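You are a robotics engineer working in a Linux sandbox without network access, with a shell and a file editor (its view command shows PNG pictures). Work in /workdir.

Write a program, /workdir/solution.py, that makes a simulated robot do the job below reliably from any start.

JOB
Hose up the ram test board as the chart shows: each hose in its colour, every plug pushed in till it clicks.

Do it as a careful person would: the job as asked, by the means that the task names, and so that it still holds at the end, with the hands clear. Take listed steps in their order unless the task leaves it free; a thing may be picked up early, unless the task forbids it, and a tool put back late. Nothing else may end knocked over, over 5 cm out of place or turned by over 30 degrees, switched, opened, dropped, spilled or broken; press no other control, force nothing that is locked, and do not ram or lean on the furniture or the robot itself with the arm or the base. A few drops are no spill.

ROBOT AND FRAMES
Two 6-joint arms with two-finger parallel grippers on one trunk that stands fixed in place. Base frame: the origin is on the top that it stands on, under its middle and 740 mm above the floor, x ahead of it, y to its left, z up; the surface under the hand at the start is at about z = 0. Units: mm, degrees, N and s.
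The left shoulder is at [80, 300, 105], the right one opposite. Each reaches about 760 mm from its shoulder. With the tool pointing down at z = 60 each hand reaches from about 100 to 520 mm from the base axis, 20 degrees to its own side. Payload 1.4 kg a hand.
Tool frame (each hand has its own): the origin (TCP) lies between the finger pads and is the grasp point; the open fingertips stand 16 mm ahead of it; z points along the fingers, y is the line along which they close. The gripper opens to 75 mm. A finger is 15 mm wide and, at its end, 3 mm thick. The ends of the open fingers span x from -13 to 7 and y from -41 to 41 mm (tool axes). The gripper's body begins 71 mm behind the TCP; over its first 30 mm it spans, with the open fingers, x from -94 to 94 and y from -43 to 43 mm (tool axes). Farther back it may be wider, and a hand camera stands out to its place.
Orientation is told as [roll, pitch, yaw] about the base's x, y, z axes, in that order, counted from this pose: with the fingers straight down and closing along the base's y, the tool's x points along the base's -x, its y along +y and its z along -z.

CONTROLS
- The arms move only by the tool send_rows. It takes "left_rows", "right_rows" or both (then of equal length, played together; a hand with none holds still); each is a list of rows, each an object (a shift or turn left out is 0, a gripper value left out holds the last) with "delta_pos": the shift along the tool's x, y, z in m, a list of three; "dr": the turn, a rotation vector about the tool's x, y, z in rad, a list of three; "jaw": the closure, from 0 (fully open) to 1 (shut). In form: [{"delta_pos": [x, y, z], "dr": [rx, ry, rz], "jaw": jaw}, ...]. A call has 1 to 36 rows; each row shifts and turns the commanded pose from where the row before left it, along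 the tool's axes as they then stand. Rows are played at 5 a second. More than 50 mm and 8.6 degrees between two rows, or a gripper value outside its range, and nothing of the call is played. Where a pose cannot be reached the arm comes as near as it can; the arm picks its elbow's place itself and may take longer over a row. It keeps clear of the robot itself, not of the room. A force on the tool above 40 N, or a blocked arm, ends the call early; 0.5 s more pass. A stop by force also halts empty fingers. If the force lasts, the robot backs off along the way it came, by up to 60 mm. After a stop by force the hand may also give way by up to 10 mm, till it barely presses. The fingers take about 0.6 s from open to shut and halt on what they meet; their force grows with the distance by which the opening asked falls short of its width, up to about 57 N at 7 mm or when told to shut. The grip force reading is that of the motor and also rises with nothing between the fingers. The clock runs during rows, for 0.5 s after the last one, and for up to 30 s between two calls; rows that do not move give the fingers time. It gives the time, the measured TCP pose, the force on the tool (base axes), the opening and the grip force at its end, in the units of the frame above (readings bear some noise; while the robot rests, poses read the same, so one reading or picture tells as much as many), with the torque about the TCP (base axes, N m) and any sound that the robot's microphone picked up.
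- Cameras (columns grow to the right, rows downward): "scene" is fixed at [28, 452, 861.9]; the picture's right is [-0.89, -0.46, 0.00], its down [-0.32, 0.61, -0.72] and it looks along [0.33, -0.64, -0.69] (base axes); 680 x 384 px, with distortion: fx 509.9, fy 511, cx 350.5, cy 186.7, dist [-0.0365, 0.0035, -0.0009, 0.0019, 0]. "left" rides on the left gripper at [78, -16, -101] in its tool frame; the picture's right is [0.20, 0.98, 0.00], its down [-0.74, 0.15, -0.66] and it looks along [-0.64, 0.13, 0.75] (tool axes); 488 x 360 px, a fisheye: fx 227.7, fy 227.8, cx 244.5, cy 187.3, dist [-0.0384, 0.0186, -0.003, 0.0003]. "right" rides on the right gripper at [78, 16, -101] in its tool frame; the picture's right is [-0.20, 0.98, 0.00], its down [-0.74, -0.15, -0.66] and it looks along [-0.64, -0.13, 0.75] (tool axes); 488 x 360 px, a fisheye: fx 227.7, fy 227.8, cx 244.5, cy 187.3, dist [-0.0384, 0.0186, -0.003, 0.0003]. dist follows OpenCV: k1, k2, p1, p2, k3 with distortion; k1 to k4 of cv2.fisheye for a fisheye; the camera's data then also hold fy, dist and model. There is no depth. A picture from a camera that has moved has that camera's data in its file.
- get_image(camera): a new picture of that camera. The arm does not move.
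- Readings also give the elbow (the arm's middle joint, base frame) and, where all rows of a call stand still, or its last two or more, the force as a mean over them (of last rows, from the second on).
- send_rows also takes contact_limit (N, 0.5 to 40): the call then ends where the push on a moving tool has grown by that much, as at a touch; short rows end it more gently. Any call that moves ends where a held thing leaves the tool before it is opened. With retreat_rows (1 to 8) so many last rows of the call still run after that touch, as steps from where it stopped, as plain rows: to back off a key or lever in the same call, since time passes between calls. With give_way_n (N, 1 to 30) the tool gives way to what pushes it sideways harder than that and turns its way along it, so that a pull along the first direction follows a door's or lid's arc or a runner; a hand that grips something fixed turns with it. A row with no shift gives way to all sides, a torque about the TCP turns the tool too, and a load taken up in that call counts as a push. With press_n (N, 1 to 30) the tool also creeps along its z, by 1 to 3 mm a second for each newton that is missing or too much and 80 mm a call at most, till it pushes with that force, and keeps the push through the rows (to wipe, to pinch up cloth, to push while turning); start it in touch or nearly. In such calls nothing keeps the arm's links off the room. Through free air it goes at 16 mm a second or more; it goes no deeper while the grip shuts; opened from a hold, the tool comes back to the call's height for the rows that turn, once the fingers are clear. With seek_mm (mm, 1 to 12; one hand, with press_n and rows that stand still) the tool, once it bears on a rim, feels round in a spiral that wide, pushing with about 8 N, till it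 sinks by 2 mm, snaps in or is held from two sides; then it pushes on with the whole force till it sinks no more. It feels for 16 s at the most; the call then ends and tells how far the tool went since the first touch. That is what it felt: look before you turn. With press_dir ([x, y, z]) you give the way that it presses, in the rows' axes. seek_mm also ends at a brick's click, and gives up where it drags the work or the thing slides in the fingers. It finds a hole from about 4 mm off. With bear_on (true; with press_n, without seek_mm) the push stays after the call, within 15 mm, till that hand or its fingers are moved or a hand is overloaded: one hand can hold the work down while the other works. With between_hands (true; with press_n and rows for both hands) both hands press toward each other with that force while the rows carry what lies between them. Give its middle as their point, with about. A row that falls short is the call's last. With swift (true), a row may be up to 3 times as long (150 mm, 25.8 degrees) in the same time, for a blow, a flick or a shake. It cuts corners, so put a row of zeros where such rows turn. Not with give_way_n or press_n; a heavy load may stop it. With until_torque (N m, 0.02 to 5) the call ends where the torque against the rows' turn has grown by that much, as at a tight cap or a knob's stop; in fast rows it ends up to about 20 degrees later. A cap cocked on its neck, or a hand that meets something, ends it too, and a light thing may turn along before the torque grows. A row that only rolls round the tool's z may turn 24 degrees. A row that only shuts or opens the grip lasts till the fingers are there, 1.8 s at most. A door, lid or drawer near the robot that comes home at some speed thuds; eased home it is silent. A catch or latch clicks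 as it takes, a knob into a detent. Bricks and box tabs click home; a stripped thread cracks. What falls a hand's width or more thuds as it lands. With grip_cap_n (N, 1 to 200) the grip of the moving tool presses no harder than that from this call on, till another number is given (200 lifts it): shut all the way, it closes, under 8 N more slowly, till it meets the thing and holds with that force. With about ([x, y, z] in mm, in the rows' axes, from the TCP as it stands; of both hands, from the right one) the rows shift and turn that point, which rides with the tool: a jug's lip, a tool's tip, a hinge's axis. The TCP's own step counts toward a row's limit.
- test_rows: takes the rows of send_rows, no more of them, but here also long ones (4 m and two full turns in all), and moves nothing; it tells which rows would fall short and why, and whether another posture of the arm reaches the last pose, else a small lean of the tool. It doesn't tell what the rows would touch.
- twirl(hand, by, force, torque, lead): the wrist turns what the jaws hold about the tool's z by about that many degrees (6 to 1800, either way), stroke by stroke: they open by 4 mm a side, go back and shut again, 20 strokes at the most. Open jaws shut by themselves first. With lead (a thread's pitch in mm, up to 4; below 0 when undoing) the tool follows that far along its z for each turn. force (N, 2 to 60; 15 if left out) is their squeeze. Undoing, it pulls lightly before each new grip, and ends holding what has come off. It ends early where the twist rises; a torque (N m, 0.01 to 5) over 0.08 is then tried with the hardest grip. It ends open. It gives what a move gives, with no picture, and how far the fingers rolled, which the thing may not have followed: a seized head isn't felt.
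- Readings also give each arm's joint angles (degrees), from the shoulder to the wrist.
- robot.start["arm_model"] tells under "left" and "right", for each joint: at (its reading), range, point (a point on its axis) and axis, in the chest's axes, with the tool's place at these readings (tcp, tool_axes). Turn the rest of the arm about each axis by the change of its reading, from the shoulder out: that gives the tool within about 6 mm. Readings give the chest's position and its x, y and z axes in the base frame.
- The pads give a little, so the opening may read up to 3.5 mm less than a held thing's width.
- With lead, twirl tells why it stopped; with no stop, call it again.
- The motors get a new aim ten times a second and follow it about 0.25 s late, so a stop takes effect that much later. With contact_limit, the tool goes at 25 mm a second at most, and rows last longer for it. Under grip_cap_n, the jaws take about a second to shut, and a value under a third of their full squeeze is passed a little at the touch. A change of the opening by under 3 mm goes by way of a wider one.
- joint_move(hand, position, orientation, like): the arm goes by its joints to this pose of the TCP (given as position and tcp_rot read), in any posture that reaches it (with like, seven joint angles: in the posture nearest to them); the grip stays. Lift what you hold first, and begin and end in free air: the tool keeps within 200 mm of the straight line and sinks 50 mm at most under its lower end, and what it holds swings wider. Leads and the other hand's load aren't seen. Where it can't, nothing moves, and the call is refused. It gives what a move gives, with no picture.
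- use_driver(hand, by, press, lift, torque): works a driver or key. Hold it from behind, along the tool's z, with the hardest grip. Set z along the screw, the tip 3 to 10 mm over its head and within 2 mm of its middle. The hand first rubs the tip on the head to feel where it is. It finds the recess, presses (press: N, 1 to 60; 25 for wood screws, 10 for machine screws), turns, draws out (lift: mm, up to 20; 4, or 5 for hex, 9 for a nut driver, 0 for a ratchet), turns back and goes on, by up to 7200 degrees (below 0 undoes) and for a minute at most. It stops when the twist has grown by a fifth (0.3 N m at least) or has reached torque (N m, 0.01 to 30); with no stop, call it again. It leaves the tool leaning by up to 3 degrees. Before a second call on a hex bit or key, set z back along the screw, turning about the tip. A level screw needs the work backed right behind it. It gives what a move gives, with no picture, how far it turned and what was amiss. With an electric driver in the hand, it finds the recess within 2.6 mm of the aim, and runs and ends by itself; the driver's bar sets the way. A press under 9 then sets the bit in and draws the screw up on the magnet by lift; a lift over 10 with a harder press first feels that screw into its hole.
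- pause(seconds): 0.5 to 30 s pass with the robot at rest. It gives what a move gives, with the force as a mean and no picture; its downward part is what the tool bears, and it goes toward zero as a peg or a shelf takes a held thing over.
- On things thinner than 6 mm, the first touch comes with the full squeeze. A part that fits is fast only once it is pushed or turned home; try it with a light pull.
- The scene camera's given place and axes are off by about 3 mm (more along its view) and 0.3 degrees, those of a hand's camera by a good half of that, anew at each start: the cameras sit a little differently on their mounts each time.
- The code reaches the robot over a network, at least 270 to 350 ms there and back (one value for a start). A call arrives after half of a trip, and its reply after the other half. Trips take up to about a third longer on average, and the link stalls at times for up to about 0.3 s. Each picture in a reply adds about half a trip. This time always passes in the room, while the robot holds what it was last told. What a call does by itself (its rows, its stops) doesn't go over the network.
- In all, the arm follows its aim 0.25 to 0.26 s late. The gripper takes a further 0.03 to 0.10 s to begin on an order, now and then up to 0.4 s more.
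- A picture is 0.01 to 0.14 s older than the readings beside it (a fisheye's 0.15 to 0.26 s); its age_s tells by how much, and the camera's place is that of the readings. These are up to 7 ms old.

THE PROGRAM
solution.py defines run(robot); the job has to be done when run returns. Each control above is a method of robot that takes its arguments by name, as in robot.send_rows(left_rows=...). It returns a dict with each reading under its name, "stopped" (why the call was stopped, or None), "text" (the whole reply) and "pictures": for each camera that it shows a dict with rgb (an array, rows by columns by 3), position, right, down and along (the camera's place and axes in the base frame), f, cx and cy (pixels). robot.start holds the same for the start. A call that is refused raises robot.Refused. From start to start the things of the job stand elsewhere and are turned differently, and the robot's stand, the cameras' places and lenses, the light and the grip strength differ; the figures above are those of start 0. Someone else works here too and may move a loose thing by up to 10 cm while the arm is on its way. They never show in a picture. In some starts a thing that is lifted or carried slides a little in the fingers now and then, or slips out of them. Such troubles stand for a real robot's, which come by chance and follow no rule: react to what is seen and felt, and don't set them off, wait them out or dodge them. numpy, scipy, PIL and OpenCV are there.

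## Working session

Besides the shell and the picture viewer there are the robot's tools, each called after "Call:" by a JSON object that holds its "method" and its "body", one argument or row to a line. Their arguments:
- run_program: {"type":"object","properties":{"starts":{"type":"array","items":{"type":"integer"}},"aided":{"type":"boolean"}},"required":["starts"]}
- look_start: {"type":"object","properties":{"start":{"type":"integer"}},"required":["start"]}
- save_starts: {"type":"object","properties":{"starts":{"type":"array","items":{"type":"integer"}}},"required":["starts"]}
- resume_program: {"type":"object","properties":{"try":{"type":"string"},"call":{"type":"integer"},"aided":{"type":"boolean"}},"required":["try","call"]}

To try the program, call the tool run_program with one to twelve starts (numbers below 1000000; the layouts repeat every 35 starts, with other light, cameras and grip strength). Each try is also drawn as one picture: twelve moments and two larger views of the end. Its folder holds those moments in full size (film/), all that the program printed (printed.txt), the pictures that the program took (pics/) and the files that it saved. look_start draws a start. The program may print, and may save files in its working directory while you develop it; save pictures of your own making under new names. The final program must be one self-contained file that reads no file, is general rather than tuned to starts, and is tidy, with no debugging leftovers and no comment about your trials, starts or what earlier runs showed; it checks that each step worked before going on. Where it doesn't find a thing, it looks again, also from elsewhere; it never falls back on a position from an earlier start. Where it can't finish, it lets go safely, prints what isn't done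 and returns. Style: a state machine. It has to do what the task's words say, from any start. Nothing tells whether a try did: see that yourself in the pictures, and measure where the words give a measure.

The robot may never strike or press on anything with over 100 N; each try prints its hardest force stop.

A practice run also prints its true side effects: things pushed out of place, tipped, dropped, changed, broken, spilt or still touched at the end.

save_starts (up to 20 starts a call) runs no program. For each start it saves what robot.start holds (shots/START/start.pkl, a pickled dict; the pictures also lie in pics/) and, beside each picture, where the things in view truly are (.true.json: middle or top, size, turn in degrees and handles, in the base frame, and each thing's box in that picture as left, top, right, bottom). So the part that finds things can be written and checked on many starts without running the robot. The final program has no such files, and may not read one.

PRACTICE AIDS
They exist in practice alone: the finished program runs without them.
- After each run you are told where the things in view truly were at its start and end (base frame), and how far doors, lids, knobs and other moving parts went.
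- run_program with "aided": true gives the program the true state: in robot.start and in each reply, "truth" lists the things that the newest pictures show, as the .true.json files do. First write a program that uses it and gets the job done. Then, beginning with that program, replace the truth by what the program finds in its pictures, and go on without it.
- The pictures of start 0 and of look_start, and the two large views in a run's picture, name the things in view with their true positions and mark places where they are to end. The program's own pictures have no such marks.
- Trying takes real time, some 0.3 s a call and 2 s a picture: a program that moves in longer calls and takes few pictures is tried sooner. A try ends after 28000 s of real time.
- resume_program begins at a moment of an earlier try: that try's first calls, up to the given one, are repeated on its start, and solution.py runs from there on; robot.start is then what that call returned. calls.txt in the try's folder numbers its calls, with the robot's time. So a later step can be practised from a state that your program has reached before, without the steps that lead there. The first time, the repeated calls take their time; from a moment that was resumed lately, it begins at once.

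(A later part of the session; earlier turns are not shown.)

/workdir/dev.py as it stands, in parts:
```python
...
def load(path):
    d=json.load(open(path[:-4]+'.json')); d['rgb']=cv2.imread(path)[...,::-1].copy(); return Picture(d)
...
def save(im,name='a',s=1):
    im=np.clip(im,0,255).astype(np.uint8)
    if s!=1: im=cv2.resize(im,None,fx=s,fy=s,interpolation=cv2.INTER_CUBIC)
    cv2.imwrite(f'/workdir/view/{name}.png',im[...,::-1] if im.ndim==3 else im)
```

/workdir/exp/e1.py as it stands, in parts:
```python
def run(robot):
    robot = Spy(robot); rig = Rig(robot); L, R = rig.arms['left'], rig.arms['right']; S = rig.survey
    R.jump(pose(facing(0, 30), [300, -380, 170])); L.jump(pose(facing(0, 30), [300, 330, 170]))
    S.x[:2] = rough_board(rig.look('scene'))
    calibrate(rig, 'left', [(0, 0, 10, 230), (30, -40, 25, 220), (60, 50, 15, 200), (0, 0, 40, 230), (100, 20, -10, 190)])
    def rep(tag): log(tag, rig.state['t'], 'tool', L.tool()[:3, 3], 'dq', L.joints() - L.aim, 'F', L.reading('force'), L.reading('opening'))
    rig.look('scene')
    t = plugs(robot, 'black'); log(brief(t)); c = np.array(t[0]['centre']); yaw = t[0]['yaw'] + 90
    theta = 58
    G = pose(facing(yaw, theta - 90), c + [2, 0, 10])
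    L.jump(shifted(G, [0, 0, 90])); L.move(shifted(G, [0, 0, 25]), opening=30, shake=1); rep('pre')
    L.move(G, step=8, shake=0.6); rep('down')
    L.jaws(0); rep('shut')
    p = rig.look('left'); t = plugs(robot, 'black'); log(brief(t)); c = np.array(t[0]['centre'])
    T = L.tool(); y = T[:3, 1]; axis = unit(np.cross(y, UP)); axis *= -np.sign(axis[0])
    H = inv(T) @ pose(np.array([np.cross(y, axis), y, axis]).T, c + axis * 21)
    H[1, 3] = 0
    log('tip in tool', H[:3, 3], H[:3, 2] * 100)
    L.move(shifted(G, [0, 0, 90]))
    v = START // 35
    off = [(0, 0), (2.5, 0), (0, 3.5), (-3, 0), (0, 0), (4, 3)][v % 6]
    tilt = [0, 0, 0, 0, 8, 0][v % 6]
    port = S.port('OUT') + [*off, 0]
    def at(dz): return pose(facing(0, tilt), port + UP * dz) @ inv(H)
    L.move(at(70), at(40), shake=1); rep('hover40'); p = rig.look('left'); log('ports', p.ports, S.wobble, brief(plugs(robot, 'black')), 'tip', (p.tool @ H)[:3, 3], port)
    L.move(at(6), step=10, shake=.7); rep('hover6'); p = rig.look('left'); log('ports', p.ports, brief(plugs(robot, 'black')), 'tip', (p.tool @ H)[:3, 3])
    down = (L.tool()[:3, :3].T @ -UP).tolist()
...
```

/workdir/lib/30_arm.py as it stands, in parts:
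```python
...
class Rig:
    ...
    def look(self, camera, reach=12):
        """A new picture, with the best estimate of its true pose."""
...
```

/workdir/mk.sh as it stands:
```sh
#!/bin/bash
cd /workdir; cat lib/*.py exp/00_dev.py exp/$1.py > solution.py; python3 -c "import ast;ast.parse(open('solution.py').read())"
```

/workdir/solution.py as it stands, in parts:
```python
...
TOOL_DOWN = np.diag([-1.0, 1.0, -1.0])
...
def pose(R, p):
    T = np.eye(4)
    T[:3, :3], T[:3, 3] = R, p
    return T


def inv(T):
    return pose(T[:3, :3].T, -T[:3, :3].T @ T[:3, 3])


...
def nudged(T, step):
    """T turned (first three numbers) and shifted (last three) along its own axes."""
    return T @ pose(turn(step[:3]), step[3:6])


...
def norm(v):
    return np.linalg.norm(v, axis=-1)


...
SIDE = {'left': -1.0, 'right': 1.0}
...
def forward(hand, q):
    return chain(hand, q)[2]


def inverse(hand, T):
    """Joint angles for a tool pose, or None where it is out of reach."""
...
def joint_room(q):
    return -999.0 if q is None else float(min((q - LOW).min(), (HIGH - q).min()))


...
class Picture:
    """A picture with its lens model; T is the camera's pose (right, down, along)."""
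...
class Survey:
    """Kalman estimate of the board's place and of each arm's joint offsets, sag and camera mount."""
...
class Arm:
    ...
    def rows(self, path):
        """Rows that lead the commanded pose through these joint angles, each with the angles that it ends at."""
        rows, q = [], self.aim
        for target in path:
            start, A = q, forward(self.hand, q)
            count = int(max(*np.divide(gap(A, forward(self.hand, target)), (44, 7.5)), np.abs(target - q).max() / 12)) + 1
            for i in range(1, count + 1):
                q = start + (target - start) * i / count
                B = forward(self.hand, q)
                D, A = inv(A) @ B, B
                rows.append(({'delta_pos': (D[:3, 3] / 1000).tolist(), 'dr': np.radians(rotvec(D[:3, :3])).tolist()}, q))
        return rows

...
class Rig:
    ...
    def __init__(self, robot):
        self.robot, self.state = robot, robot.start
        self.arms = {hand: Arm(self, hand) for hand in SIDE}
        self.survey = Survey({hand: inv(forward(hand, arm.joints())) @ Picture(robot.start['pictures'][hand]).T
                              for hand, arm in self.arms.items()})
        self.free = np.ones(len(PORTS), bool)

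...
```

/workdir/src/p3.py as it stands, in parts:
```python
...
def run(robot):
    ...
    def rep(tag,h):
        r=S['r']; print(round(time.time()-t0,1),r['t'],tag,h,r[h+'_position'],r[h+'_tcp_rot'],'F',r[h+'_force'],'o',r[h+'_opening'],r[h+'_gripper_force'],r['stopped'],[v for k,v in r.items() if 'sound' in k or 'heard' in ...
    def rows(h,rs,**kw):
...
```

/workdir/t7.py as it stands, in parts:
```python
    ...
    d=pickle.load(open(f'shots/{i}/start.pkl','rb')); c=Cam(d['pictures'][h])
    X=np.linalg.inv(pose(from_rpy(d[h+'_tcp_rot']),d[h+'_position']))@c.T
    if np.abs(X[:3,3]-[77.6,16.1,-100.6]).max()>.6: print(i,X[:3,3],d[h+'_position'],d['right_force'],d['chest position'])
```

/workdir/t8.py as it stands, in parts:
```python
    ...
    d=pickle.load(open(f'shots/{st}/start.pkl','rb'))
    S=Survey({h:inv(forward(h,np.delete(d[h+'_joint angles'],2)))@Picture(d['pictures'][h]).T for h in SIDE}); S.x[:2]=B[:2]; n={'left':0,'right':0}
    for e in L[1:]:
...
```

Call:
{"method": "run_program", "body": {
  "starts": [3,38,73,108,143,178],
  "aided": true
}}

```text
start 3: the program crashed; ended at 13 s after 12 calls; force stops 0; side effects: none; picture: runs/007_start3/film.png
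truly, at the start (base frame, mm): black air hose middle [456.0, 281.0, 5.0]; black hose plug middle [292.0, 260.0, 7.0], turned -84.0 degrees; black hose plug middle [621.0, 296.0, 7.0], turned -84.0 degrees; blue air hose middle [310.0, 309.0, 5.0]; blue hose plug middle [158.0, 244.0, 8.0], turned -67.0 degrees; blue hose plug middle [463.0, 373.0, 8.0], turned -67.0 degrees; orange air hose middle [374.0, -207.0, 6.0]; orange hose plug middle [209.0, -192.0, 7.0], turned -95.0 degrees; orange hose plug middle [537.0, -234.0, 8.0], turned -103.0 degrees; blue air hose middle [250.0, -229.0, 4.0]; blue hose plug middle [94.0, -173.0, 8.0], turned -111.0 degrees; blue hose plug middle [409.0, -276.0, 8.0], turned -103.0 degrees; orange air hose middle [489.0, -218.0, 5.0]; orange hose plug middle [324.0, -235.0, 8.0], turned 95.0 degrees; orange hose plug middle [654.0, -201.0, 8.0], turned 97.0 degrees; hose chart middle [629.0, 35.0, 133.0], turned -90.0 degrees
truly, at the end (base frame, mm): black air hose middle [456.0, 281.0, 5.0]; black hose plug middle [621.0, 296.0, 7.0], turned -84.0 degrees; blue air hose middle [310.0, 309.0, 5.0]; blue hose plug middle [158.0, 244.0, 8.0], turned -67.0 degrees; blue hose plug middle [463.0, 373.0, 8.0], turned -67.0 degrees; orange air hose middle [374.0, -207.0, 6.0]; orange hose plug middle [209.0, -192.0, 7.0], turned -95.0 degrees; orange hose plug middle [537.0, -234.0, 8.0], turned -103.0 degrees; blue air hose middle [250.0, -229.0, 4.0]; blue hose plug middle [94.0, -173.0, 8.0], turned -111.0 degrees; blue hose plug middle [409.0, -276.0, 8.0], turned -103.0 degrees; orange air hose middle [489.0, -218.0, 5.0]; orange hose plug middle [324.0, -235.0, 8.0], turned 95.0 degrees; orange hose plug middle [654.0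, -201.0, 8.0], turned 97.0 degrees; hose chart middle [629.0, 35.0, 133.0], turned -90.0 degrees
Traceback (most recent call last):
  File "solution.py", line 517, in run
    L.jump(shifted(G, [0, 0, 90])); L.move(shifted(G, [0, 0, 25]), opening=30, shake=1); rep('pre')
    ~~~~~~^^^^^^^^^^^^^^^^^^^^^^^^
  File "solution.py", line 435, in jump
    q = self.joints_for(T)
  File "solution.py", line 382, in joints_for
    raise OutOfReach
<run_path>.OutOfReach

start 38: the program crashed; ended at 14 s after 12 calls; force stops 0; side effects: none; picture: runs/007_start38/film.png
truly, at the start (base frame, mm): black air hose middle [456.0, 281.0, 5.0]; black hose plug middle [292.0, 260.0, 7.0], turned -84.0 degrees; black hose plug middle [621.0, 296.0, 7.0], turned -84.0 degrees; blue air hose middle [310.0, 309.0, 5.0]; blue hose plug middle [158.0, 244.0, 8.0], turned -67.0 degrees; blue hose plug middle [463.0, 373.0, 8.0], turned -67.0 degrees; orange air hose middle [374.0, -207.0, 6.0]; orange hose plug middle [537.0, -234.0, 8.0], turned -103.0 degrees; blue air hose middle [250.0, -229.0, 4.0]; blue hose plug middle [94.0, -173.0, 8.0], turned -111.0 degrees; blue hose plug middle [409.0, -276.0, 8.0], turned -103.0 degrees; orange air hose middle [489.0, -218.0, 5.0]; orange hose plug middle [324.0, -235.0, 8.0], turned 95.0 degrees; hose chart middle [629.0, 35.0, 133.0], turned -90.0 degrees; new gas diffuser middle [405.0, 655.0, 14.0], turned 90.0 degrees; new contact tip middle [315.0, 655.0, 26.0], turned 90.0 degrees
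truly, at the end (base frame, mm): black air hose middle [456.0, 281.0, 5.0]; black hose plug middle [621.0, 296.0, 7.0], turned -84.0 degrees; blue air hose middle [310.0, 309.0, 5.0]; blue hose plug middle [158.0, 244.0, 8.0], turned -67.0 degrees; orange air hose middle [374.0, -207.0, 6.0]; orange hose plug middle [209.0, -192.0, 7.0], turned -95.0 degrees; orange hose plug middle [537.0, -234.0, 8.0], turned -103.0 degrees; blue air hose middle [250.0, -229.0, 4.0]; blue hose plug middle [409.0, -276.0, 8.0], turned -103.0 degrees; orange air hose middle [489.0, -218.0, 5.0]; orange hose plug middle [324.0, -235.0, 8.0], turned 95.0 degrees; orange hose plug middle [654.0, -201.0, 8.0], turned 97.0 degrees; hose chart middle [629.0, 35.0, 133.0], turned -90.0 degrees
Traceback (most recent call last):
  File "solution.py", line 517, in run
    L.jump(shifted(G, [0, 0, 90])); L.move(shifted(G, [0, 0, 25]), opening=30, shake=1); rep('pre')
    ~~~~~~^^^^^^^^^^^^^^^^^^^^^^^^
  File "solution.py", line 435, in jump
    q = self.joints_for(T)
  File "solution.py", line 382, in joints_for
    raise OutOfReach
<run_path>.OutOfReach

start 73: the program crashed; ended at 13 s after 12 calls; force stops 0; side effects: none; picture: runs/007_start73/film.png
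truly, at the start (base frame, mm): black air hose middle [456.0, 281.0, 5.0]; black hose plug middle [292.0, 260.0, 7.0], turned -84.0 degrees; black hose plug middle [621.0, 296.0, 7.0], turned -84.0 degrees; blue air hose middle [310.0, 309.0, 5.0]; blue hose plug middle [158.0, 244.0, 8.0], turned -67.0 degrees; blue hose plug middle [463.0, 373.0, 8.0], turned -67.0 degrees; orange air hose middle [374.0, -207.0, 6.0]; orange hose plug middle [209.0, -192.0, 7.0], turned -95.0 degrees; orange hose plug middle [537.0, -234.0, 8.0], turned -103.0 degrees; blue air hose middle [250.0, -229.0, 4.0]; blue hose plug middle [94.0, -173.0, 8.0], turned -111.0 degrees; blue hose plug middle [409.0, -276.0, 8.0], turned -103.0 degrees; orange air hose middle [489.0, -218.0, 5.0]; orange hose plug middle [324.0, -235.0, 8.0], turned 95.0 degrees; orange hose plug middle [654.0, -201.0, 8.0], turned 97.0 degrees; hose chart middle [629.0, 35.0, 133.0], turned -90.0 degrees
truly, at the end (base frame, mm): black air hose middle [456.0, 281.0, 5.0]; black hose plug middle [621.0, 296.0, 7.0], turned -84.0 degrees; blue air hose middle [310.0, 309.0, 5.0]; blue hose plug middle [158.0, 244.0, 8.0], turned -67.0 degrees; blue hose plug middle [463.0, 373.0, 8.0], turned -67.0 degrees; orange air hose middle [374.0, -207.0, 6.0]; orange hose plug middle [209.0, -192.0, 7.0], turned -95.0 degrees; orange hose plug middle [537.0, -234.0, 8.0], turned -103.0 degrees; blue air hose middle [250.0, -229.0, 4.0]; blue hose plug middle [94.0, -173.0, 8.0], turned -111.0 degrees; blue hose plug middle [409.0, -276.0, 8.0], turned -103.0 degrees; orange air hose middle [489.0, -218.0, 5.0]; orange hose plug middle [324.0, -235.0, 8.0], turned 95.0 degrees; orange hose plug middle [654.0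, -201.0, 8.0], turned 97.0 degrees; hose chart middle [629.0, 35.0, 133.0], turned -90.0 degrees
Traceback (most recent call last):
  File "solution.py", line 517, in run
    L.jump(shifted(G, [0, 0, 90])); L.move(shifted(G, [0, 0, 25]), opening=30, shake=1); rep('pre')
    ~~~~~~^^^^^^^^^^^^^^^^^^^^^^^^
  File "solution.py", line 435, in jump
    q = self.joints_for(T)
  File "solution.py", line 382, in joints_for
    raise OutOfReach
<run_path>.OutOfReach

start 108: the program crashed; ended at 13 s after 12 calls; force stops 0; side effects: none; picture: runs/007_start108/film.png
truly, at the start (base frame, mm): black air hose middle [456.0, 281.0, 5.0]; black hose plug middle [292.0, 260.0, 7.0], turned -84.0 degrees; black hose plug middle [621.0, 296.0, 7.0], turned -84.0 degrees; blue air hose middle [310.0, 309.0, 5.0]; blue hose plug middle [463.0, 373.0, 8.0], turned -67.0 degrees; orange air hose middle [374.0, -207.0, 6.0]; orange hose plug middle [209.0, -192.0, 7.0], turned -95.0 degrees; orange hose plug middle [537.0, -234.0, 8.0], turned -103.0 degrees; blue air hose middle [250.0, -229.0, 4.0]; blue hose plug middle [94.0, -173.0, 8.0], turned -111.0 degrees; blue hose plug middle [409.0, -276.0, 8.0], turned -103.0 degrees; orange air hose middle [489.0, -218.0, 5.0]; orange hose plug middle [324.0, -235.0, 8.0], turned 95.0 degrees; hose chart middle [629.0, 35.0, 133.0], turned -90.0 degrees; new gas diffuser middle [405.0, 655.0, 14.0], turned 90.0 degrees; new contact tip middle [315.0, 655.0, 26.0], turned 90.0 degrees
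truly, at the end (base frame, mm): black air hose middle [456.0, 281.0, 5.0]; black hose plug middle [292.0, 260.0, 7.0], turned -84.0 degrees; black hose plug middle [621.0, 296.0, 7.0], turned -84.0 degrees; blue air hose middle [310.0, 309.0, 5.0]; blue hose plug middle [158.0, 244.0, 8.0], turned -67.0 degrees; blue hose plug middle [463.0, 373.0, 8.0], turned -67.0 degrees; orange air hose middle [374.0, -207.0, 6.0]; orange hose plug middle [209.0, -192.0, 7.0], turned -95.0 degrees; orange hose plug middle [537.0, -234.0, 8.0], turned -103.0 degrees; blue air hose middle [250.0, -229.0, 4.0]; blue hose plug middle [94.0, -173.0, 8.0], turned -111.0 degrees; blue hose plug middle [409.0, -276.0, 8.0], turned -103.0 degrees; orange air hose middle [489.0, -218.0, 5.0]; orange hose plug middle [324.0, -235.0, 8.0], turned 95.0 degrees; orange hose plug middle [654.0, -201.0, 8.0], turned 97.0 degrees; hose chart middle [629.0, 35.0, 133.0], turned -90.0 degrees
Traceback (most recent call last):
  File "solution.py", line 517, in run
    L.jump(shifted(G, [0, 0, 90])); L.move(shifted(G, [0, 0, 25]), opening=30, shake=1); rep('pre')
    ~~~~~~^^^^^^^^^^^^^^^^^^^^^^^^
  File "solution.py", line 435, in jump
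    q = self.joints_for(T)
  File "solution.py", line 382, in joints_for
    raise OutOfReach
<run_path>.OutOfReach

start 143: the program crashed; ended at 14 s after 12 calls; force stops 0; side effects: none; picture: runs/007_start143/film.png
truly, at the start (base frame, mm): black air hose middle [456.0, 281.0, 5.0]; black hose plug middle [292.0, 260.0, 7.0], turned -84.0 degrees; black hose plug middle [621.0, 296.0, 7.0], turned -84.0 degrees; blue air hose middle [310.0, 309.0, 5.0]; blue hose plug middle [158.0, 244.0, 8.0], turned -67.0 degrees; blue hose plug middle [463.0, 373.0, 8.0], turned -67.0 degrees; orange air hose middle [374.0, -207.0, 6.0]; orange hose plug middle [537.0, -234.0, 8.0], turned -103.0 degrees; blue air hose middle [250.0, -229.0, 4.0]; blue hose plug middle [94.0, -173.0, 8.0], turned -111.0 degrees; blue hose plug middle [409.0, -276.0, 8.0], turned -103.0 degrees; orange air hose middle [489.0, -218.0, 5.0]; orange hose plug middle [324.0, -235.0, 8.0], turned 95.0 degrees; hose chart middle [629.0, 35.0, 133.0], turned -90.0 degrees; new gas diffuser middle [405.0, 655.0, 14.0], turned 90.0 degrees; new contact tip middle [315.0, 655.0, 26.0], turned 90.0 degrees
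truly, at the end (base frame, mm): black air hose middle [456.0, 281.0, 5.0]; black hose plug middle [292.0, 260.0, 7.0], turned -84.0 degrees; black hose plug middle [621.0, 296.0, 7.0], turned -84.0 degrees; blue air hose middle [310.0, 309.0, 5.0]; blue hose plug middle [158.0, 244.0, 8.0], turned -67.0 degrees; orange air hose middle [374.0, -207.0, 6.0]; orange hose plug middle [209.0, -192.0, 7.0], turned -95.0 degrees; orange hose plug middle [537.0, -234.0, 8.0], turned -103.0 degrees; blue air hose middle [250.0, -229.0, 4.0]; blue hose plug middle [409.0, -276.0, 8.0], turned -103.0 degrees; orange air hose middle [489.0, -218.0, 5.0]; orange hose plug middle [324.0, -235.0, 8.0], turned 95.0 degrees; orange hose plug middle [654.0, -201.0, 8.0], turned 97.0 degrees; hose chart middle [629.0, 35.0, 133.0], turned -90.0 degrees
Traceback (most recent call last):
  File "solution.py", line 517, in run
    L.jump(shifted(G, [0, 0, 90])); L.move(shifted(G, [0, 0, 25]), opening=30, shake=1); rep('pre')
    ~~~~~~^^^^^^^^^^^^^^^^^^^^^^^^
  File "solution.py", line 435, in jump
    q = self.joints_for(T)
  File "solution.py", line 382, in joints_for
    raise OutOfReach
<run_path>.OutOfReach

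start 178: the program crashed; ended at 14 s after 12 calls; force stops 0; side effects: none; picture: runs/007_start178/film.png
truly, at the start (base frame, mm): black air hose middle [456.0, 281.0, 5.0]; black hose plug middle [292.0, 260.0, 7.0], turned -84.0 degrees; black hose plug middle [621.0, 296.0, 7.0], turned -84.0 degrees; blue air hose middle [310.0, 309.0, 5.0]; blue hose plug middle [158.0, 244.0, 8.0], turned -67.0 degrees; blue hose plug middle [463.0, 373.0, 8.0], turned -67.0 degrees; orange air hose middle [374.0, -207.0, 6.0]; orange hose plug middle [537.0, -234.0, 8.0], turned -103.0 degrees; blue air hose middle [250.0, -229.0, 4.0]; blue hose plug middle [94.0, -173.0, 8.0], turned -111.0 degrees; blue hose plug middle [409.0, -276.0, 8.0], turned -103.0 degrees; orange air hose middle [489.0, -218.0, 5.0]; orange hose plug middle [324.0, -235.0, 8.0], turned 95.0 degrees; hose chart middle [629.0, 35.0, 133.0], turned -90.0 degrees; new gas diffuser middle [405.0, 655.0, 14.0], turned 90.0 degrees; new contact tip middle [315.0, 655.0, 26.0], turned 90.0 degrees
truly, at the end (base frame, mm): black air hose middle [456.0, 281.0, 5.0]; black hose plug middle [292.0, 260.0, 7.0], turned -84.0 degrees; black hose plug middle [621.0, 296.0, 7.0], turned -84.0 degrees; blue air hose middle [310.0, 309.0, 5.0]; blue hose plug middle [158.0, 244.0, 8.0], turned -67.0 degrees; orange air hose middle [374.0, -207.0, 6.0]; orange hose plug middle [209.0, -192.0, 7.0], turned -95.0 degrees; orange hose plug middle [537.0, -234.0, 8.0], turned -103.0 degrees; blue air hose middle [250.0, -229.0, 4.0]; blue hose plug middle [94.0, -173.0, 8.0], turned -111.0 degrees; blue hose plug middle [409.0, -276.0, 8.0], turned -103.0 degrees; orange air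 hose middle [489.0, -218.0, 5.0]; orange hose plug middle [324.0, -235.0, 8.0], turned 95.0 degrees; orange hose plug middle [654.0, -201.0, 8.0], turned 97.0 degrees; hose chart middle [629.0, 35.0, 133.0], turned -90.0 degrees
Traceback (most recent call last):
  File "solution.py", line 517, in run
    L.jump(shifted(G, [0, 0, 90])); L.move(shifted(G, [0, 0, 25]), opening=30, shake=1); rep('pre')
    ~~~~~~^^^^^^^^^^^^^^^^^^^^^^^^
  File "solution.py", line 435, in jump
    q = self.joints_for(T)
  File "solution.py", line 382, in joints_for
    raise OutOfReach
<run_path>.OutOfReach
```

```bash
cd /workdir; cat runs/007_start3/log.txt; cat > mock.py <<'E'
import sys,os,pickle,json,glob,runpy,numpy as np
st=int(sys.argv[1]); os.makedirs(f'/tmp/mock_start{st}',exist_ok=True); os.chdir(f'/tmp/mock_start{st}')
if os.path.exists('log.txt'): os.remove('log.txt')
G=runpy.run_path('/workdir/solution.py'); globals().update({k:v for k,v in G.items() if not k.startswith('__')})
class Mock:
    class Refused(Exception): pass
    def __init__(s):
        s.start=pickle.load(open(f'/workdir/shots/{st%35}/start.pkl','rb')); s.t=0
        s.start['truth']=list({(t['name'],tuple(t['centre'])):t for f in glob.glob(f'/workdir/shots/{st%35}/pics/*.true.json') for t in json.load(open(f))['things']}.values())
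        s.T={h:forward(h,np.delete(s.start[h+'_joint angles'],2)) for h in SIDE}; s.o={h:75 for h in SIDE}
        s.M={h:inv(s.T[h])@Picture(s.start['pictures'][h]).T for h in SIDE}
    def rep(s):
        r=dict(s.start,t=round(s.t,1),stopped=None,text='',pictures={})
        for h in SIDE: r[h+'_joint angles']=np.insert(inverse(h,s.T[h]),2,0).tolist(); r[h+'_opening']=s.o[h]; r[h+'_position']=s.T[h][:3,3].tolist()
        return r
    def joint_move(s,hand,position,orientation,like=None):
        s.T[hand]=pose(Rot.from_euler('xyz',orientation,degrees=True).as_matrix()@TOOL_DOWN,position); s.t+=2; return s.rep()
    def send_rows(s,**kw):
        for h in SIDE:
            rows=kw.get(h+'_rows',[]); assert len(rows)<=36
            for r in rows:
                d=np.array(r.get('delta_pos',[0,0,0]))*1000; a=np.degrees(r.get('dr',[0,0,0])); assert norm(d)<50 and norm(a)<8.6
                s.T[h]=nudged(s.T[h],np.r_[a,d]); assert joint_room(inverse(h,s.T[h]))>-.5
                if 'jaw' in r: assert 0<=r['jaw']<=1; s.o[h]=max(75*(1-r['jaw']),14.9)
            s.t+=.2*len(rows)
        s.t+=.8; return s.rep()
    def pause(s,seconds): s.t+=seconds; return s.rep()
    def get_image(s,camera):
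        p=dict(s.start['pictures'][camera]); s.t+=.4
        if camera in SIDE:
            T=s.T[camera]@s.M[camera]; p.update(position=T[:3,3],right=T[:3,0],down=T[:3,1],along=T[:3,2],rgb=p['rgb']*0)
        return dict(stopped=None,pictures={camera:p},truth=s.start['truth'])
Survey.wobble=0
m=Mock(); run(m); print('mock ok',m.t)
E
sed -i 's/L.jump(shifted(G, \[0, 0, 90\]));/L.jump(pose(facing(yaw, 0), c + [0, 0, 100]));/; s/L.move(shifted(G, \[0, 0, 90\]))/L.move(shifted(G, [0, 0, 25]), pose(facing(yaw, 0), c + [0, 0, 110]))/' exp/e1.py; ./mk.sh e1; python3 mock.py 3
```

```text
cal left 0 10 [385.1  31.2  -0.8] [ 0.2 -0.8 -0.6  0.8  2.3 -0.1] [ 0.  0.  0. -0.  0. -0.]
cal left 1 9 [382.7  32.9  -0.8] [ 0.2 -1.3  0.3  0.6  2.4  0. ] [-0.  -0.   0.   0.  -0.3  0.3]
cal left 2 9 [381.7  32.7  -0.6] [ 0.4 -1.1 -0.   0.8  2.4  0.3] [-0.1  0.1 -0.   0.3  0.4 -0.3]
cal left 3 8 [379.9  32.6  -0.4] [ 0.5 -1.3  0.3  0.7  2.4  0.6] [ 0.  -0.   0.1  0.7 -0.   0.2]
unreach 4
[([621.0, 296.0, 7.0], -84.0, 90)]
mock ok 51.79999999999998
```

```bash
cd /workdir; python3 - <<'E'
s=open('exp/e1.py').read()
s=s.replace("    rig.look('scene')\n    t = plugs","    robot.truth = robot.start['truth']\n    t = plugs")
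open('exp/e1.py','w').write(s)
E
./mk.sh e1; python3 mock.py 3;python3 mock.py 143
```

```text
mock ok 51.39999999999998
mock ok 51.59999999999998
```

Call:
{"method": "run_program", "body": {
  "starts": [3,73,143],
  "aided": true
}}

```text
start 3: the program ran to its end; ended at 56 s after 32 calls; force stops 1, the hardest at 45 N; side effects: none; picture: runs/008_start3/film.png
truly, at the start (base frame, mm): black air hose middle [456.0, 281.0, 5.0]; black hose plug middle [292.0, 260.0, 7.0], turned -84.0 degrees; black hose plug middle [621.0, 296.0, 7.0], turned -84.0 degrees; blue air hose middle [310.0, 309.0, 5.0]; blue hose plug middle [158.0, 244.0, 8.0], turned -67.0 degrees; blue hose plug middle [463.0, 373.0, 8.0], turned -67.0 degrees; orange air hose middle [374.0, -207.0, 6.0]; orange hose plug middle [209.0, -192.0, 7.0], turned -95.0 degrees; orange hose plug middle [537.0, -234.0, 8.0], turned -103.0 degrees; blue air hose middle [250.0, -229.0, 4.0]; blue hose plug middle [94.0, -173.0, 8.0], turned -111.0 degrees; blue hose plug middle [409.0, -276.0, 8.0], turned -103.0 degrees; orange air hose middle [489.0, -218.0, 5.0]; orange hose plug middle [324.0, -235.0, 8.0], turned 95.0 degrees; orange hose plug middle [654.0, -201.0, 8.0], turned 97.0 degrees; hose chart middle [629.0, 35.0, 133.0], turned -90.0 degrees
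truly, at the end (base frame, mm): black air hose middle [426.0, 209.0, 111.0]; black hose plug middle [332.0, 175.0, 56.0], turned -60.0 degrees; black hose plug middle [526.0, 249.0, 19.0], turned -83.0 degrees; blue air hose middle [310.0, 309.0, 5.0]; blue hose plug middle [158.0, 244.0, 8.0], turned -67.0 degrees; blue hose plug middle [463.0, 373.0, 8.0], turned -67.0 degrees; orange air hose middle [374.0, -207.0, 6.0]; orange hose plug middle [209.0, -192.0, 7.0], turned -95.0 degrees; orange hose plug middle [537.0, -234.0, 8.0], turned -103.0 degrees; blue air hose middle [250.0, -229.0, 4.0]; blue hose plug middle [94.0, -173.0, 8.0], turned -111.0 degrees; blue hose plug middle [409.0, -276.0, 8.0], turned -103.0 degrees; orange air hose middle [489.0, -218.0, 5.0]; orange hose plug middle [324.0, -235.0, 8.0], turned 95.0 degrees; orange hose plug middle [654.0, -201.0, 8.0], turned 97.0 degrees; hose chart middle [629.0, 35.0, 133.0], turned -90.0 degrees

start 73: the program ran to its end; ended at 56 s after 32 calls; force stops 1, the hardest at 44 N; side effects: none; picture: runs/008_start73/film.png
truly, at the start (base frame, mm): black air hose middle [456.0, 281.0, 5.0]; black hose plug middle [292.0, 260.0, 7.0], turned -84.0 degrees; black hose plug middle [621.0, 296.0, 7.0], turned -84.0 degrees; blue air hose middle [310.0, 309.0, 5.0]; blue hose plug middle [158.0, 244.0, 8.0], turned -67.0 degrees; blue hose plug middle [463.0, 373.0, 8.0], turned -67.0 degrees; orange air hose middle [374.0, -207.0, 6.0]; orange hose plug middle [209.0, -192.0, 7.0], turned -95.0 degrees; orange hose plug middle [537.0, -234.0, 8.0], turned -103.0 degrees; blue air hose middle [250.0, -229.0, 4.0]; blue hose plug middle [94.0, -173.0, 8.0], turned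 -111.0 degrees; blue hose plug middle [409.0, -276.0, 8.0], turned -103.0 degrees; orange air hose middle [489.0, -218.0, 5.0]; orange hose plug middle [324.0, -235.0, 8.0], turned 95.0 degrees; orange hose plug middle [654.0, -201.0, 8.0], turned 97.0 degrees; hose chart middle [629.0, 35.0, 133.0], turned -90.0 degrees
truly, at the end (base frame, mm): black air hose middle [433.0, 218.0, 99.0]; black hose plug middle [332.0, 175.0, 56.0], turned -59.0 degrees; black hose plug middle [549.0, 275.0, 16.0], turned -72.0 degrees; blue air hose middle [310.0, 309.0, 5.0]; blue hose plug middle [158.0, 244.0, 8.0], turned -67.0 degrees; blue hose plug middle [463.0, 373.0, 8.0], turned -67.0 degrees; orange air hose middle [374.0, -207.0, 6.0]; orange hose plug middle [209.0, -192.0, 7.0], turned -95.0 degrees; orange hose plug middle [537.0, -234.0, 8.0], turned -103.0 degrees; blue air hose middle [250.0, -229.0, 4.0]; blue hose plug middle [94.0, -173.0, 8.0], turned -111.0 degrees; blue hose plug middle [409.0, -276.0, 8.0], turned -103.0 degrees; orange air hose middle [489.0, -218.0, 5.0]; orange hose plug middle [324.0, -235.0, 8.0], turned 95.0 degrees; orange hose plug middle [654.0, -201.0, 8.0], turned 97.0 degrees; hose chart middle [629.0, 35.0, 133.0], turned -90.0 degrees

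start 143: the program ran to its end; ended at 60 s after 32 calls; force stops 1, the hardest at 50 N; side effects: none; picture: runs/008_start143/film.png
truly, at the start (base frame, mm): black air hose middle [456.0, 281.0, 5.0]; black hose plug middle [292.0, 260.0, 7.0], turned -84.0 degrees; black hose plug middle [621.0, 296.0, 7.0], turned -84.0 degrees; blue air hose middle [310.0, 309.0, 5.0]; blue hose plug middle [158.0, 244.0, 8.0], turned -67.0 degrees; blue hose plug middle [463.0, 373.0, 8.0], turned -67.0 degrees; orange air hose middle [374.0, -207.0, 6.0]; orange hose plug middle [537.0, -234.0, 8.0], turned -103.0 degrees; blue air hose middle [250.0, -229.0, 4.0]; blue hose plug middle [94.0, -173.0, 8.0], turned -111.0 degrees; blue hose plug middle [409.0, -276.0, 8.0], turned -103.0 degrees; orange air hose middle [489.0, -218.0, 5.0]; orange hose plug middle [324.0, -235.0, 8.0], turned 95.0 degrees; hose chart middle [629.0, 35.0, 133.0], turned -90.0 degrees; new gas diffuser middle [405.0, 655.0, 14.0], turned 90.0 degrees; new contact tip middle [315.0, 655.0, 26.0], turned 90.0 degrees
truly, at the end (base frame, mm): black air hose middle [429.0, 237.0, 96.0]; black hose plug middle [331.0, 178.0, 61.0], turned -52.0 degrees; black hose plug middle [552.0, 289.0, 15.0], turned -71.0 degrees; blue air hose middle [310.0, 309.0, 5.0]; blue hose plug middle [158.0, 244.0, 8.0], turned -67.0 degrees; blue hose plug middle [463.0, 373.0, 8.0], turned -67.0 degrees; orange air hose middle [374.0, -207.0, 6.0]; orange hose plug middle [209.0, -192.0, 7.0], turned -95.0 degrees; orange hose plug middle [537.0, -234.0, 8.0], turned -103.0 degrees; blue air hose middle [250.0, -229.0, 4.0]; blue hose plug middle [409.0, -276.0, 8.0], turned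 -103.0 degrees; orange air hose middle [489.0, -218.0, 5.0]; orange hose plug middle [324.0, -235.0, 8.0], turned 95.0 degrees; orange hose plug middle [654.0, -201.0, 8.0], turned 97.0 degrees; hose chart middle [629.0, 35.0, 133.0], turned -90.0 degrees
```

```bash
cd /workdir; grep -v '^left_\|^right_\|^cal\|^t:' runs/008_start3/log.txt | cut -c1-420; echo;  for s in 73 143; do grep -v '^left_\|^right_\|^cal\|^t:\|^pre\|^down\|^shut' runs/008_start$s/log.txt | cut -c1-330; echo; done; cat > mont.py <<'E'
import sys,glob
from PIL import Image, ImageDraw
def mont(files,out='/workdir/view/a.png',cols=3,scale=1.0,crop=None):
    ims=[Image.open(f).convert('RGB') for f in files]
    if crop: ims=[i.crop(crop) for i in ims]
    ims=[i.resize((int(i.width*scale),int(i.height*scale)),Image.LANCZOS) for i in ims]
    w=max(i.width for i in ims);h=max(i.height for i in ims)
    if any('scene' not in f for f in files) and not crop:
        w=int(488*scale); ims=[i if i.width<=w else i.resize((w,int(i.height*w/i.width)),Image.LANCZOS) for i in ims]; h=max(i.height for i in ims)
    W=Image.new('RGB',(w*cols,h*((len(ims)+cols-1)//cols)))
    for k,(i,f) in enumerate(zip(ims,files)):
        ImageDraw.Draw(i).text((3,3),f.split('/')[-1],fill=(255,255,0)); W.paste(i,((k%cols)*w,(k//cols)*h))
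    W.save(out)
if __name__=='__main__':
    sel=[]
    for spec in sys.argv[1].split('+'):
        run,start,nums=spec.split(':')
        fs=sorted(glob.glob(f'/workdir/runs/{int(run):03d}_start{start}/pics/*.png'),key=lambda f:int(f.split('/')[-1].split('_')[0]))
        for a in nums.split(','):
            lo,hi=(a.split('-')+[a])[:2]
            sel+=[f for f in fs if int(lo)<=int(f.split('/')[-1].split('_')[0])<=int(hi)]
    mont(sel,'/workdir/view/a.png',int(sys.argv[2]) if len(sys.argv)>2 else 3,float(sys.argv[3]) if len(sys.argv)>3 else 1,tuple(map(int,sys.argv[4].split(','))) if len(sys.argv)>4 else None)
E
python3 mont.py 8:3:15-60 4
```

```text
unreach 4
[([292.0, 260.0, 7.0], -84.0, 92), ([621.0, 296.0, 7.0], -84.0, 90)]
pre 18.2 tool [293.3 259.7  41.7] dq [ 0.1 -0.2  0.3 -0.2 -0.1 -0.1] F [-2.2, -0.2, -0.7] 30.2
down 21.6 tool [293.3 260.7  18.4] dq [-0.  -0.4  0.2  0.1  0.1 -0.1] F [-0.3, 0.2, 0.0] 30.2
shut 23.3 tool [293.1 260.3  18. ] dq [ 0.1 -0.3  0.2  0.1  0.1 -0.1] F [0.0, 0.4, 0.3] 15.2
[([292.0, 257.0, 7.0], -83.0, 92), ([621.0, 296.0, 7.0], -84.0, 91)]
tip in tool [14.5  0.  21.3] [84.7  0.  53.1]
hover40 32.7 tool [312.6 177.4 103.2] dq [ 0.   0.   0.3  0.4 -0.3  0.2] F [-0.2, 1.4, -0.6] 15.2
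ports 4 [ 0.  -0.1  0.  -0.3  0.1 -0.1] [([329.0, 175.0, 96.0], -61.0, 3), ([523.0, 247.0, 19.0], -82.0, 28)] tip [322.5 176.9  79.3] [325.  176.6  43. ]
hover6 36.8 tool [314.2 177.6  72.2] dq [-0.1 -0.2  0.   0.2 -0.2 -0.3] F [1.5, 0.0, 0.7] 15.2
ports 0 [([331.0, 175.0, 64.0], -61.0, 2), ([525.0, 248.0, 19.0], -82.0, 26)] tip [324.3 178.   48. ]
   call 22 send_rows 43.2 stopped in row 3 (left hand): it sank and bears again, or is held from two sides; the commanded pose is now the measured one {'the left tool went since the first touch': [-1.7, 0.0, -6.8], 'heard': 'snap', 'stopped in row 3 (left hand)': 'it sank and bears again, or is held from two sides; the commanded pose is now the measured one'}
seek 43.2 tool [312.8 178.1  63.1] dq [ 2.6 -0.4  5.9 -9.2  4.8  0.6] F [-1.5, -0.3, -0.1] 15.1
left joints allow a turn about the tool's z of: [150.0, -90.0]
[([329.0, 176.0, 56.0], -60.0, 3), ([525.0, 249.0, 19.0], -82.0, 29)] tip [325.  178.1  40.4]
   call 24 send_rows 45.7 stopped in row 6 (left hand): the force on the tool passed its limit at 45 N (the readings are from after the stop); the commanded pose is now the measured one {'stops so far': '1, the hardest at 45 N', 'stopped in row 6 (left hand)': 'the force on the tool passed its limit at 45 N (the readings are from after the stop); the commanded pose is now the measured one'}
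press 45.7 tool [314.9 177.8  62.2] dq [  4.    0.7   7.8 -14.3   7.7  -0.8] F [-1.1, 0.1, 0.8] 15.1
left
[([332.0, 175.0, 56.0], -60.0, 6), ([526.0, 249.0, 19.0], -83.0, 23)] tip [328.1 178.2  40.1]
   call 26 send_rows 48.2 stopped in row 6 (left hand): the force on the tool changed by as much as was asked; the commanded pose now lies on the row's line, as far along as the tool got {'stops so far': '1, the hardest at 45 N', 'stopped in row 6 (left hand)': "the force on the tool changed by as much as was asked; the commanded pose now lies on the row's line, as far along as the tool got"}
pull 48.2 tool [315.1 177.   62.8] dq [0. 0. 0. 0. 0. 0.] F [-0.9, -0.4, 1.4] 15.1
tip [328.  177.3  40.5]
   call 27 send_rows 49.8 None {'stops so far': '1, the hardest at 45 N'}
open 49.8 tool [315.1 176.9  63.2] dq [ 0.  -0.1  0.   0.   0.   0. ] F [0.7, -0.3, -0.2] 35.0
   call 28 send_rows 51.5 None {'stops so far': '1, the hardest at 45 N'}
   call 30 send_rows 54.3 None {'stops so far': '1, the hardest at 45 N'}
[([332.0, 175.0, 56.0], -60.0, 6), ([526.0, 249.0, 19.0], -83.0, 23)]

unreach 4
[([292.0, 260.0, 7.0], -84.0, 92), ([621.0, 296.0, 7.0], -84.0, 90)]
[([292.0, 256.0, 7.0], -82.0, 92), ([621.0, 296.0, 7.0], -84.0, 91)]
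tip in tool [15.   0.  21.6] [85.  -0.  52.7]
hover40 33.2 tool [314.4 181.9 104. ] dq [-0.2  0.3  0.1  0.1 -0.7 -0.4] F [0.7, -0.3, -0.8] 15.1
ports 4 [-0.  -0.1  0.  -0.3  0.1  0. ] [([331.0, 178.0, 97.0], -62.0, 4), ([521.0, 265.0, 19.0], -71.0, 28)] tip [325.  181.4  80.8] [325.6 182.   43. ]
hover6 37.6 tool [314.9 179.8  72.7] dq [ 0.1  0.2 -0.1 -0.  -0.4  0.2] F [0.4, 0.6, -0.6] 15.1
ports 0 [([331.0, 176.0, 65.0], -62.0, 4), ([541.0, 274.0, 17.0], -70.0, 39)] tip [324.9 180.   48.9]
   call 22 send_rows 43.6 stopped in row 3 (left hand): it sank and bears again, or is held from two sides; the commanded pose is now the measured one {'the left tool went since the first touch': [-2.4, -0.4, -7.3], 'heard': 'snap', 'stopped in row 3 (left hand)': 'it sank and bears again, or is held from two sides; the commande
seek 43.6 tool [312.6 179.9  62.7] dq [  3.9   0.3   6.4 -10.4   6.4   1.7] F [-1.1, 0.5, 2.3] 15.1
left joints allow a turn about the tool's z of: [150.0, -90.0]
the
[([329.0, 176.0, 56.0], -60.0, 4), ([539.0, 275.0, 16.0], -70.0, 43)] tip [325.3 179.8  39.6]
   call 24 send_rows 46.0 stopped in row 6 (left hand): the force on the tool passed its limit at 44 N (the readings are from after the stop); the commanded pose is now the measured one {'stops so far': '1, the hardest at 44 N', 'stopped in row 6 (left hand)': 'the force on the tool passed its limit at 44 N (the readings are fro
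left
[([332.0, 175.0, 56.0], -58.0, 6), ([549.0, 275.0, 16.0], -72.0, 43)] tip [328.6 179.8  39.2]
   call 26 send_rows 48.6 stopped in row 6 (left hand): the force on the tool changed by as much as was asked; the commanded pose now lies on the row's line, as far along as the tool got {'stops so far': '1, the hardest at 44 N', 'stopped in row 6 (left hand)': "the force on the tool changed by as much as was asked; the commande
pull 48.6 tool [314.6 178.   62.2] dq [0. 0. 0. 0. 0. 0.] F [1.8, 0.2, 0.8] 15.0
tip [328.  178.3  39.6]
   call 27 send_rows 50.3 None {'stops so far': '1, the hardest at 44 N'}
open 50.3 tool [314.8 178.4  62.6] dq [-0.1 -0.1  0.   0.   0.   0. ] F [0.5, -0.8, -0.3] 35.0
   call 28 send_rows 51.8 None {'stops so far': '1, the hardest at 44 N'}
   call 30 send_rows 54.4 None {'stops so far': '1, the hardest at 44 N'}
[([332.0, 175.0, 56.0], -59.0, 6), ([549.0, 275.0, 16.0], -72.0, 43)]

unreach 4
[([292.0, 260.0, 7.0], -84.0, 92), ([621.0, 296.0, 7.0], -84.0, 90)]
[([292.0, 257.0, 7.0], -82.0, 91)]
tip in tool [14.1  0.  22. ] [84.7  0.  53.1]
hover40 34.5 tool [310.3 177.  102.9] dq [ 0.1  0.2  0.   0.2 -0.2 -0.1] F [1.0, -0.2, -0.6] 15.3
ports 2 [ 0.  -0.1  0.  -0.4 -0.1 -0.1] [([327.0, 173.0, 96.0], -60.0, 6), ([505.0, 257.0, 19.0], -72.0, 28)] tip [324.1 177.2  80.5] [325.3 177.4  43. ]
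hover6 38.8 tool [310.4 177.8  70.1] dq [ 0.3  0.2 -0.1  0.3  0.5  0.1] F [-0.3, 2.1, 1.0] 15.3
ports 0 [([327.0, 175.0, 64.0], -59.0, 7), ([521.0, 268.0, 17.0], -69.0, 36)] tip [324.4 178.8  48.5]
   call 22 send_rows 47.6 stopped in row 3 (left hand): it sank and bears again, or is held from two sides; the commanded pose is now the measured one {'the left tool went since the first touch': [-2.5, -0.1, -2.8], 'stopped in row 3 (left hand)': 'it sank and bears again, or is held from two sides; the commanded pose is now the
seek 47.6 tool [308.1 177.4  65.4] dq [  5.6   3.7   5.2 -12.1  11.2   4.4] F [0.6, 2.5, 5.7] 15.3
left joints allow a turn about the tool's z of: [150.0, -50.
[([326.0, 176.0, 60.0], -54.0, 13)] tip [324.8 177.9  45.4]
   call 24 send_rows 49.8 stopped in row 3 (left hand): the force on the tool passed its limit at 50 N (the readings are from after the stop); the commanded pose is now the measured one {'stops so far': '1, the hardest at 50 N', 'stopped in row 3 (left hand)': 'the force on the tool passed its limit at 50 N (the readings are fro
lef
[([326.0, 176.0, 60.0], -54.0, 13)] tip [325.  178.9  45.3]
   call 26 send_rows 52.1 stopped in row 4 (left hand): the force on the tool changed by as much as was asked; the commanded pose now lies on the row's line, as far along as the tool got {'stops so far': '1, the hardest at 50 N', 'stopped in row 4 (left hand)': "the force on the tool changed by as much as was asked; the commande
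pull 52.1 tool [308.4 177.7  65.9] dq [0. 0. 0. 0. 0. 0.] F [-0.9, 0.0, 0.4] 15.3
tip [325.  178.3  45.8]
   call 27 send_rows 53.8 None {'stops so far': '1, the hardest at 50 N'}
open 53.8 tool [307.5 178.2  65.1] dq [ 0.2  0.   0.   0.4  0.2 -0.1] F [0.3, 0.2, 0.3] 35.1
   call 28 send_rows 55.5 None {'stops so far': '1, the hardest at 50 N'}
   call 30 send_rows 58.2 None {'stops so far': '1, the hardest at 50 N'}
[([331.0, 178.0, 61.0], -52.0, 9), ([552.0, 289.0, 15.0], -71.0, 48)]
```

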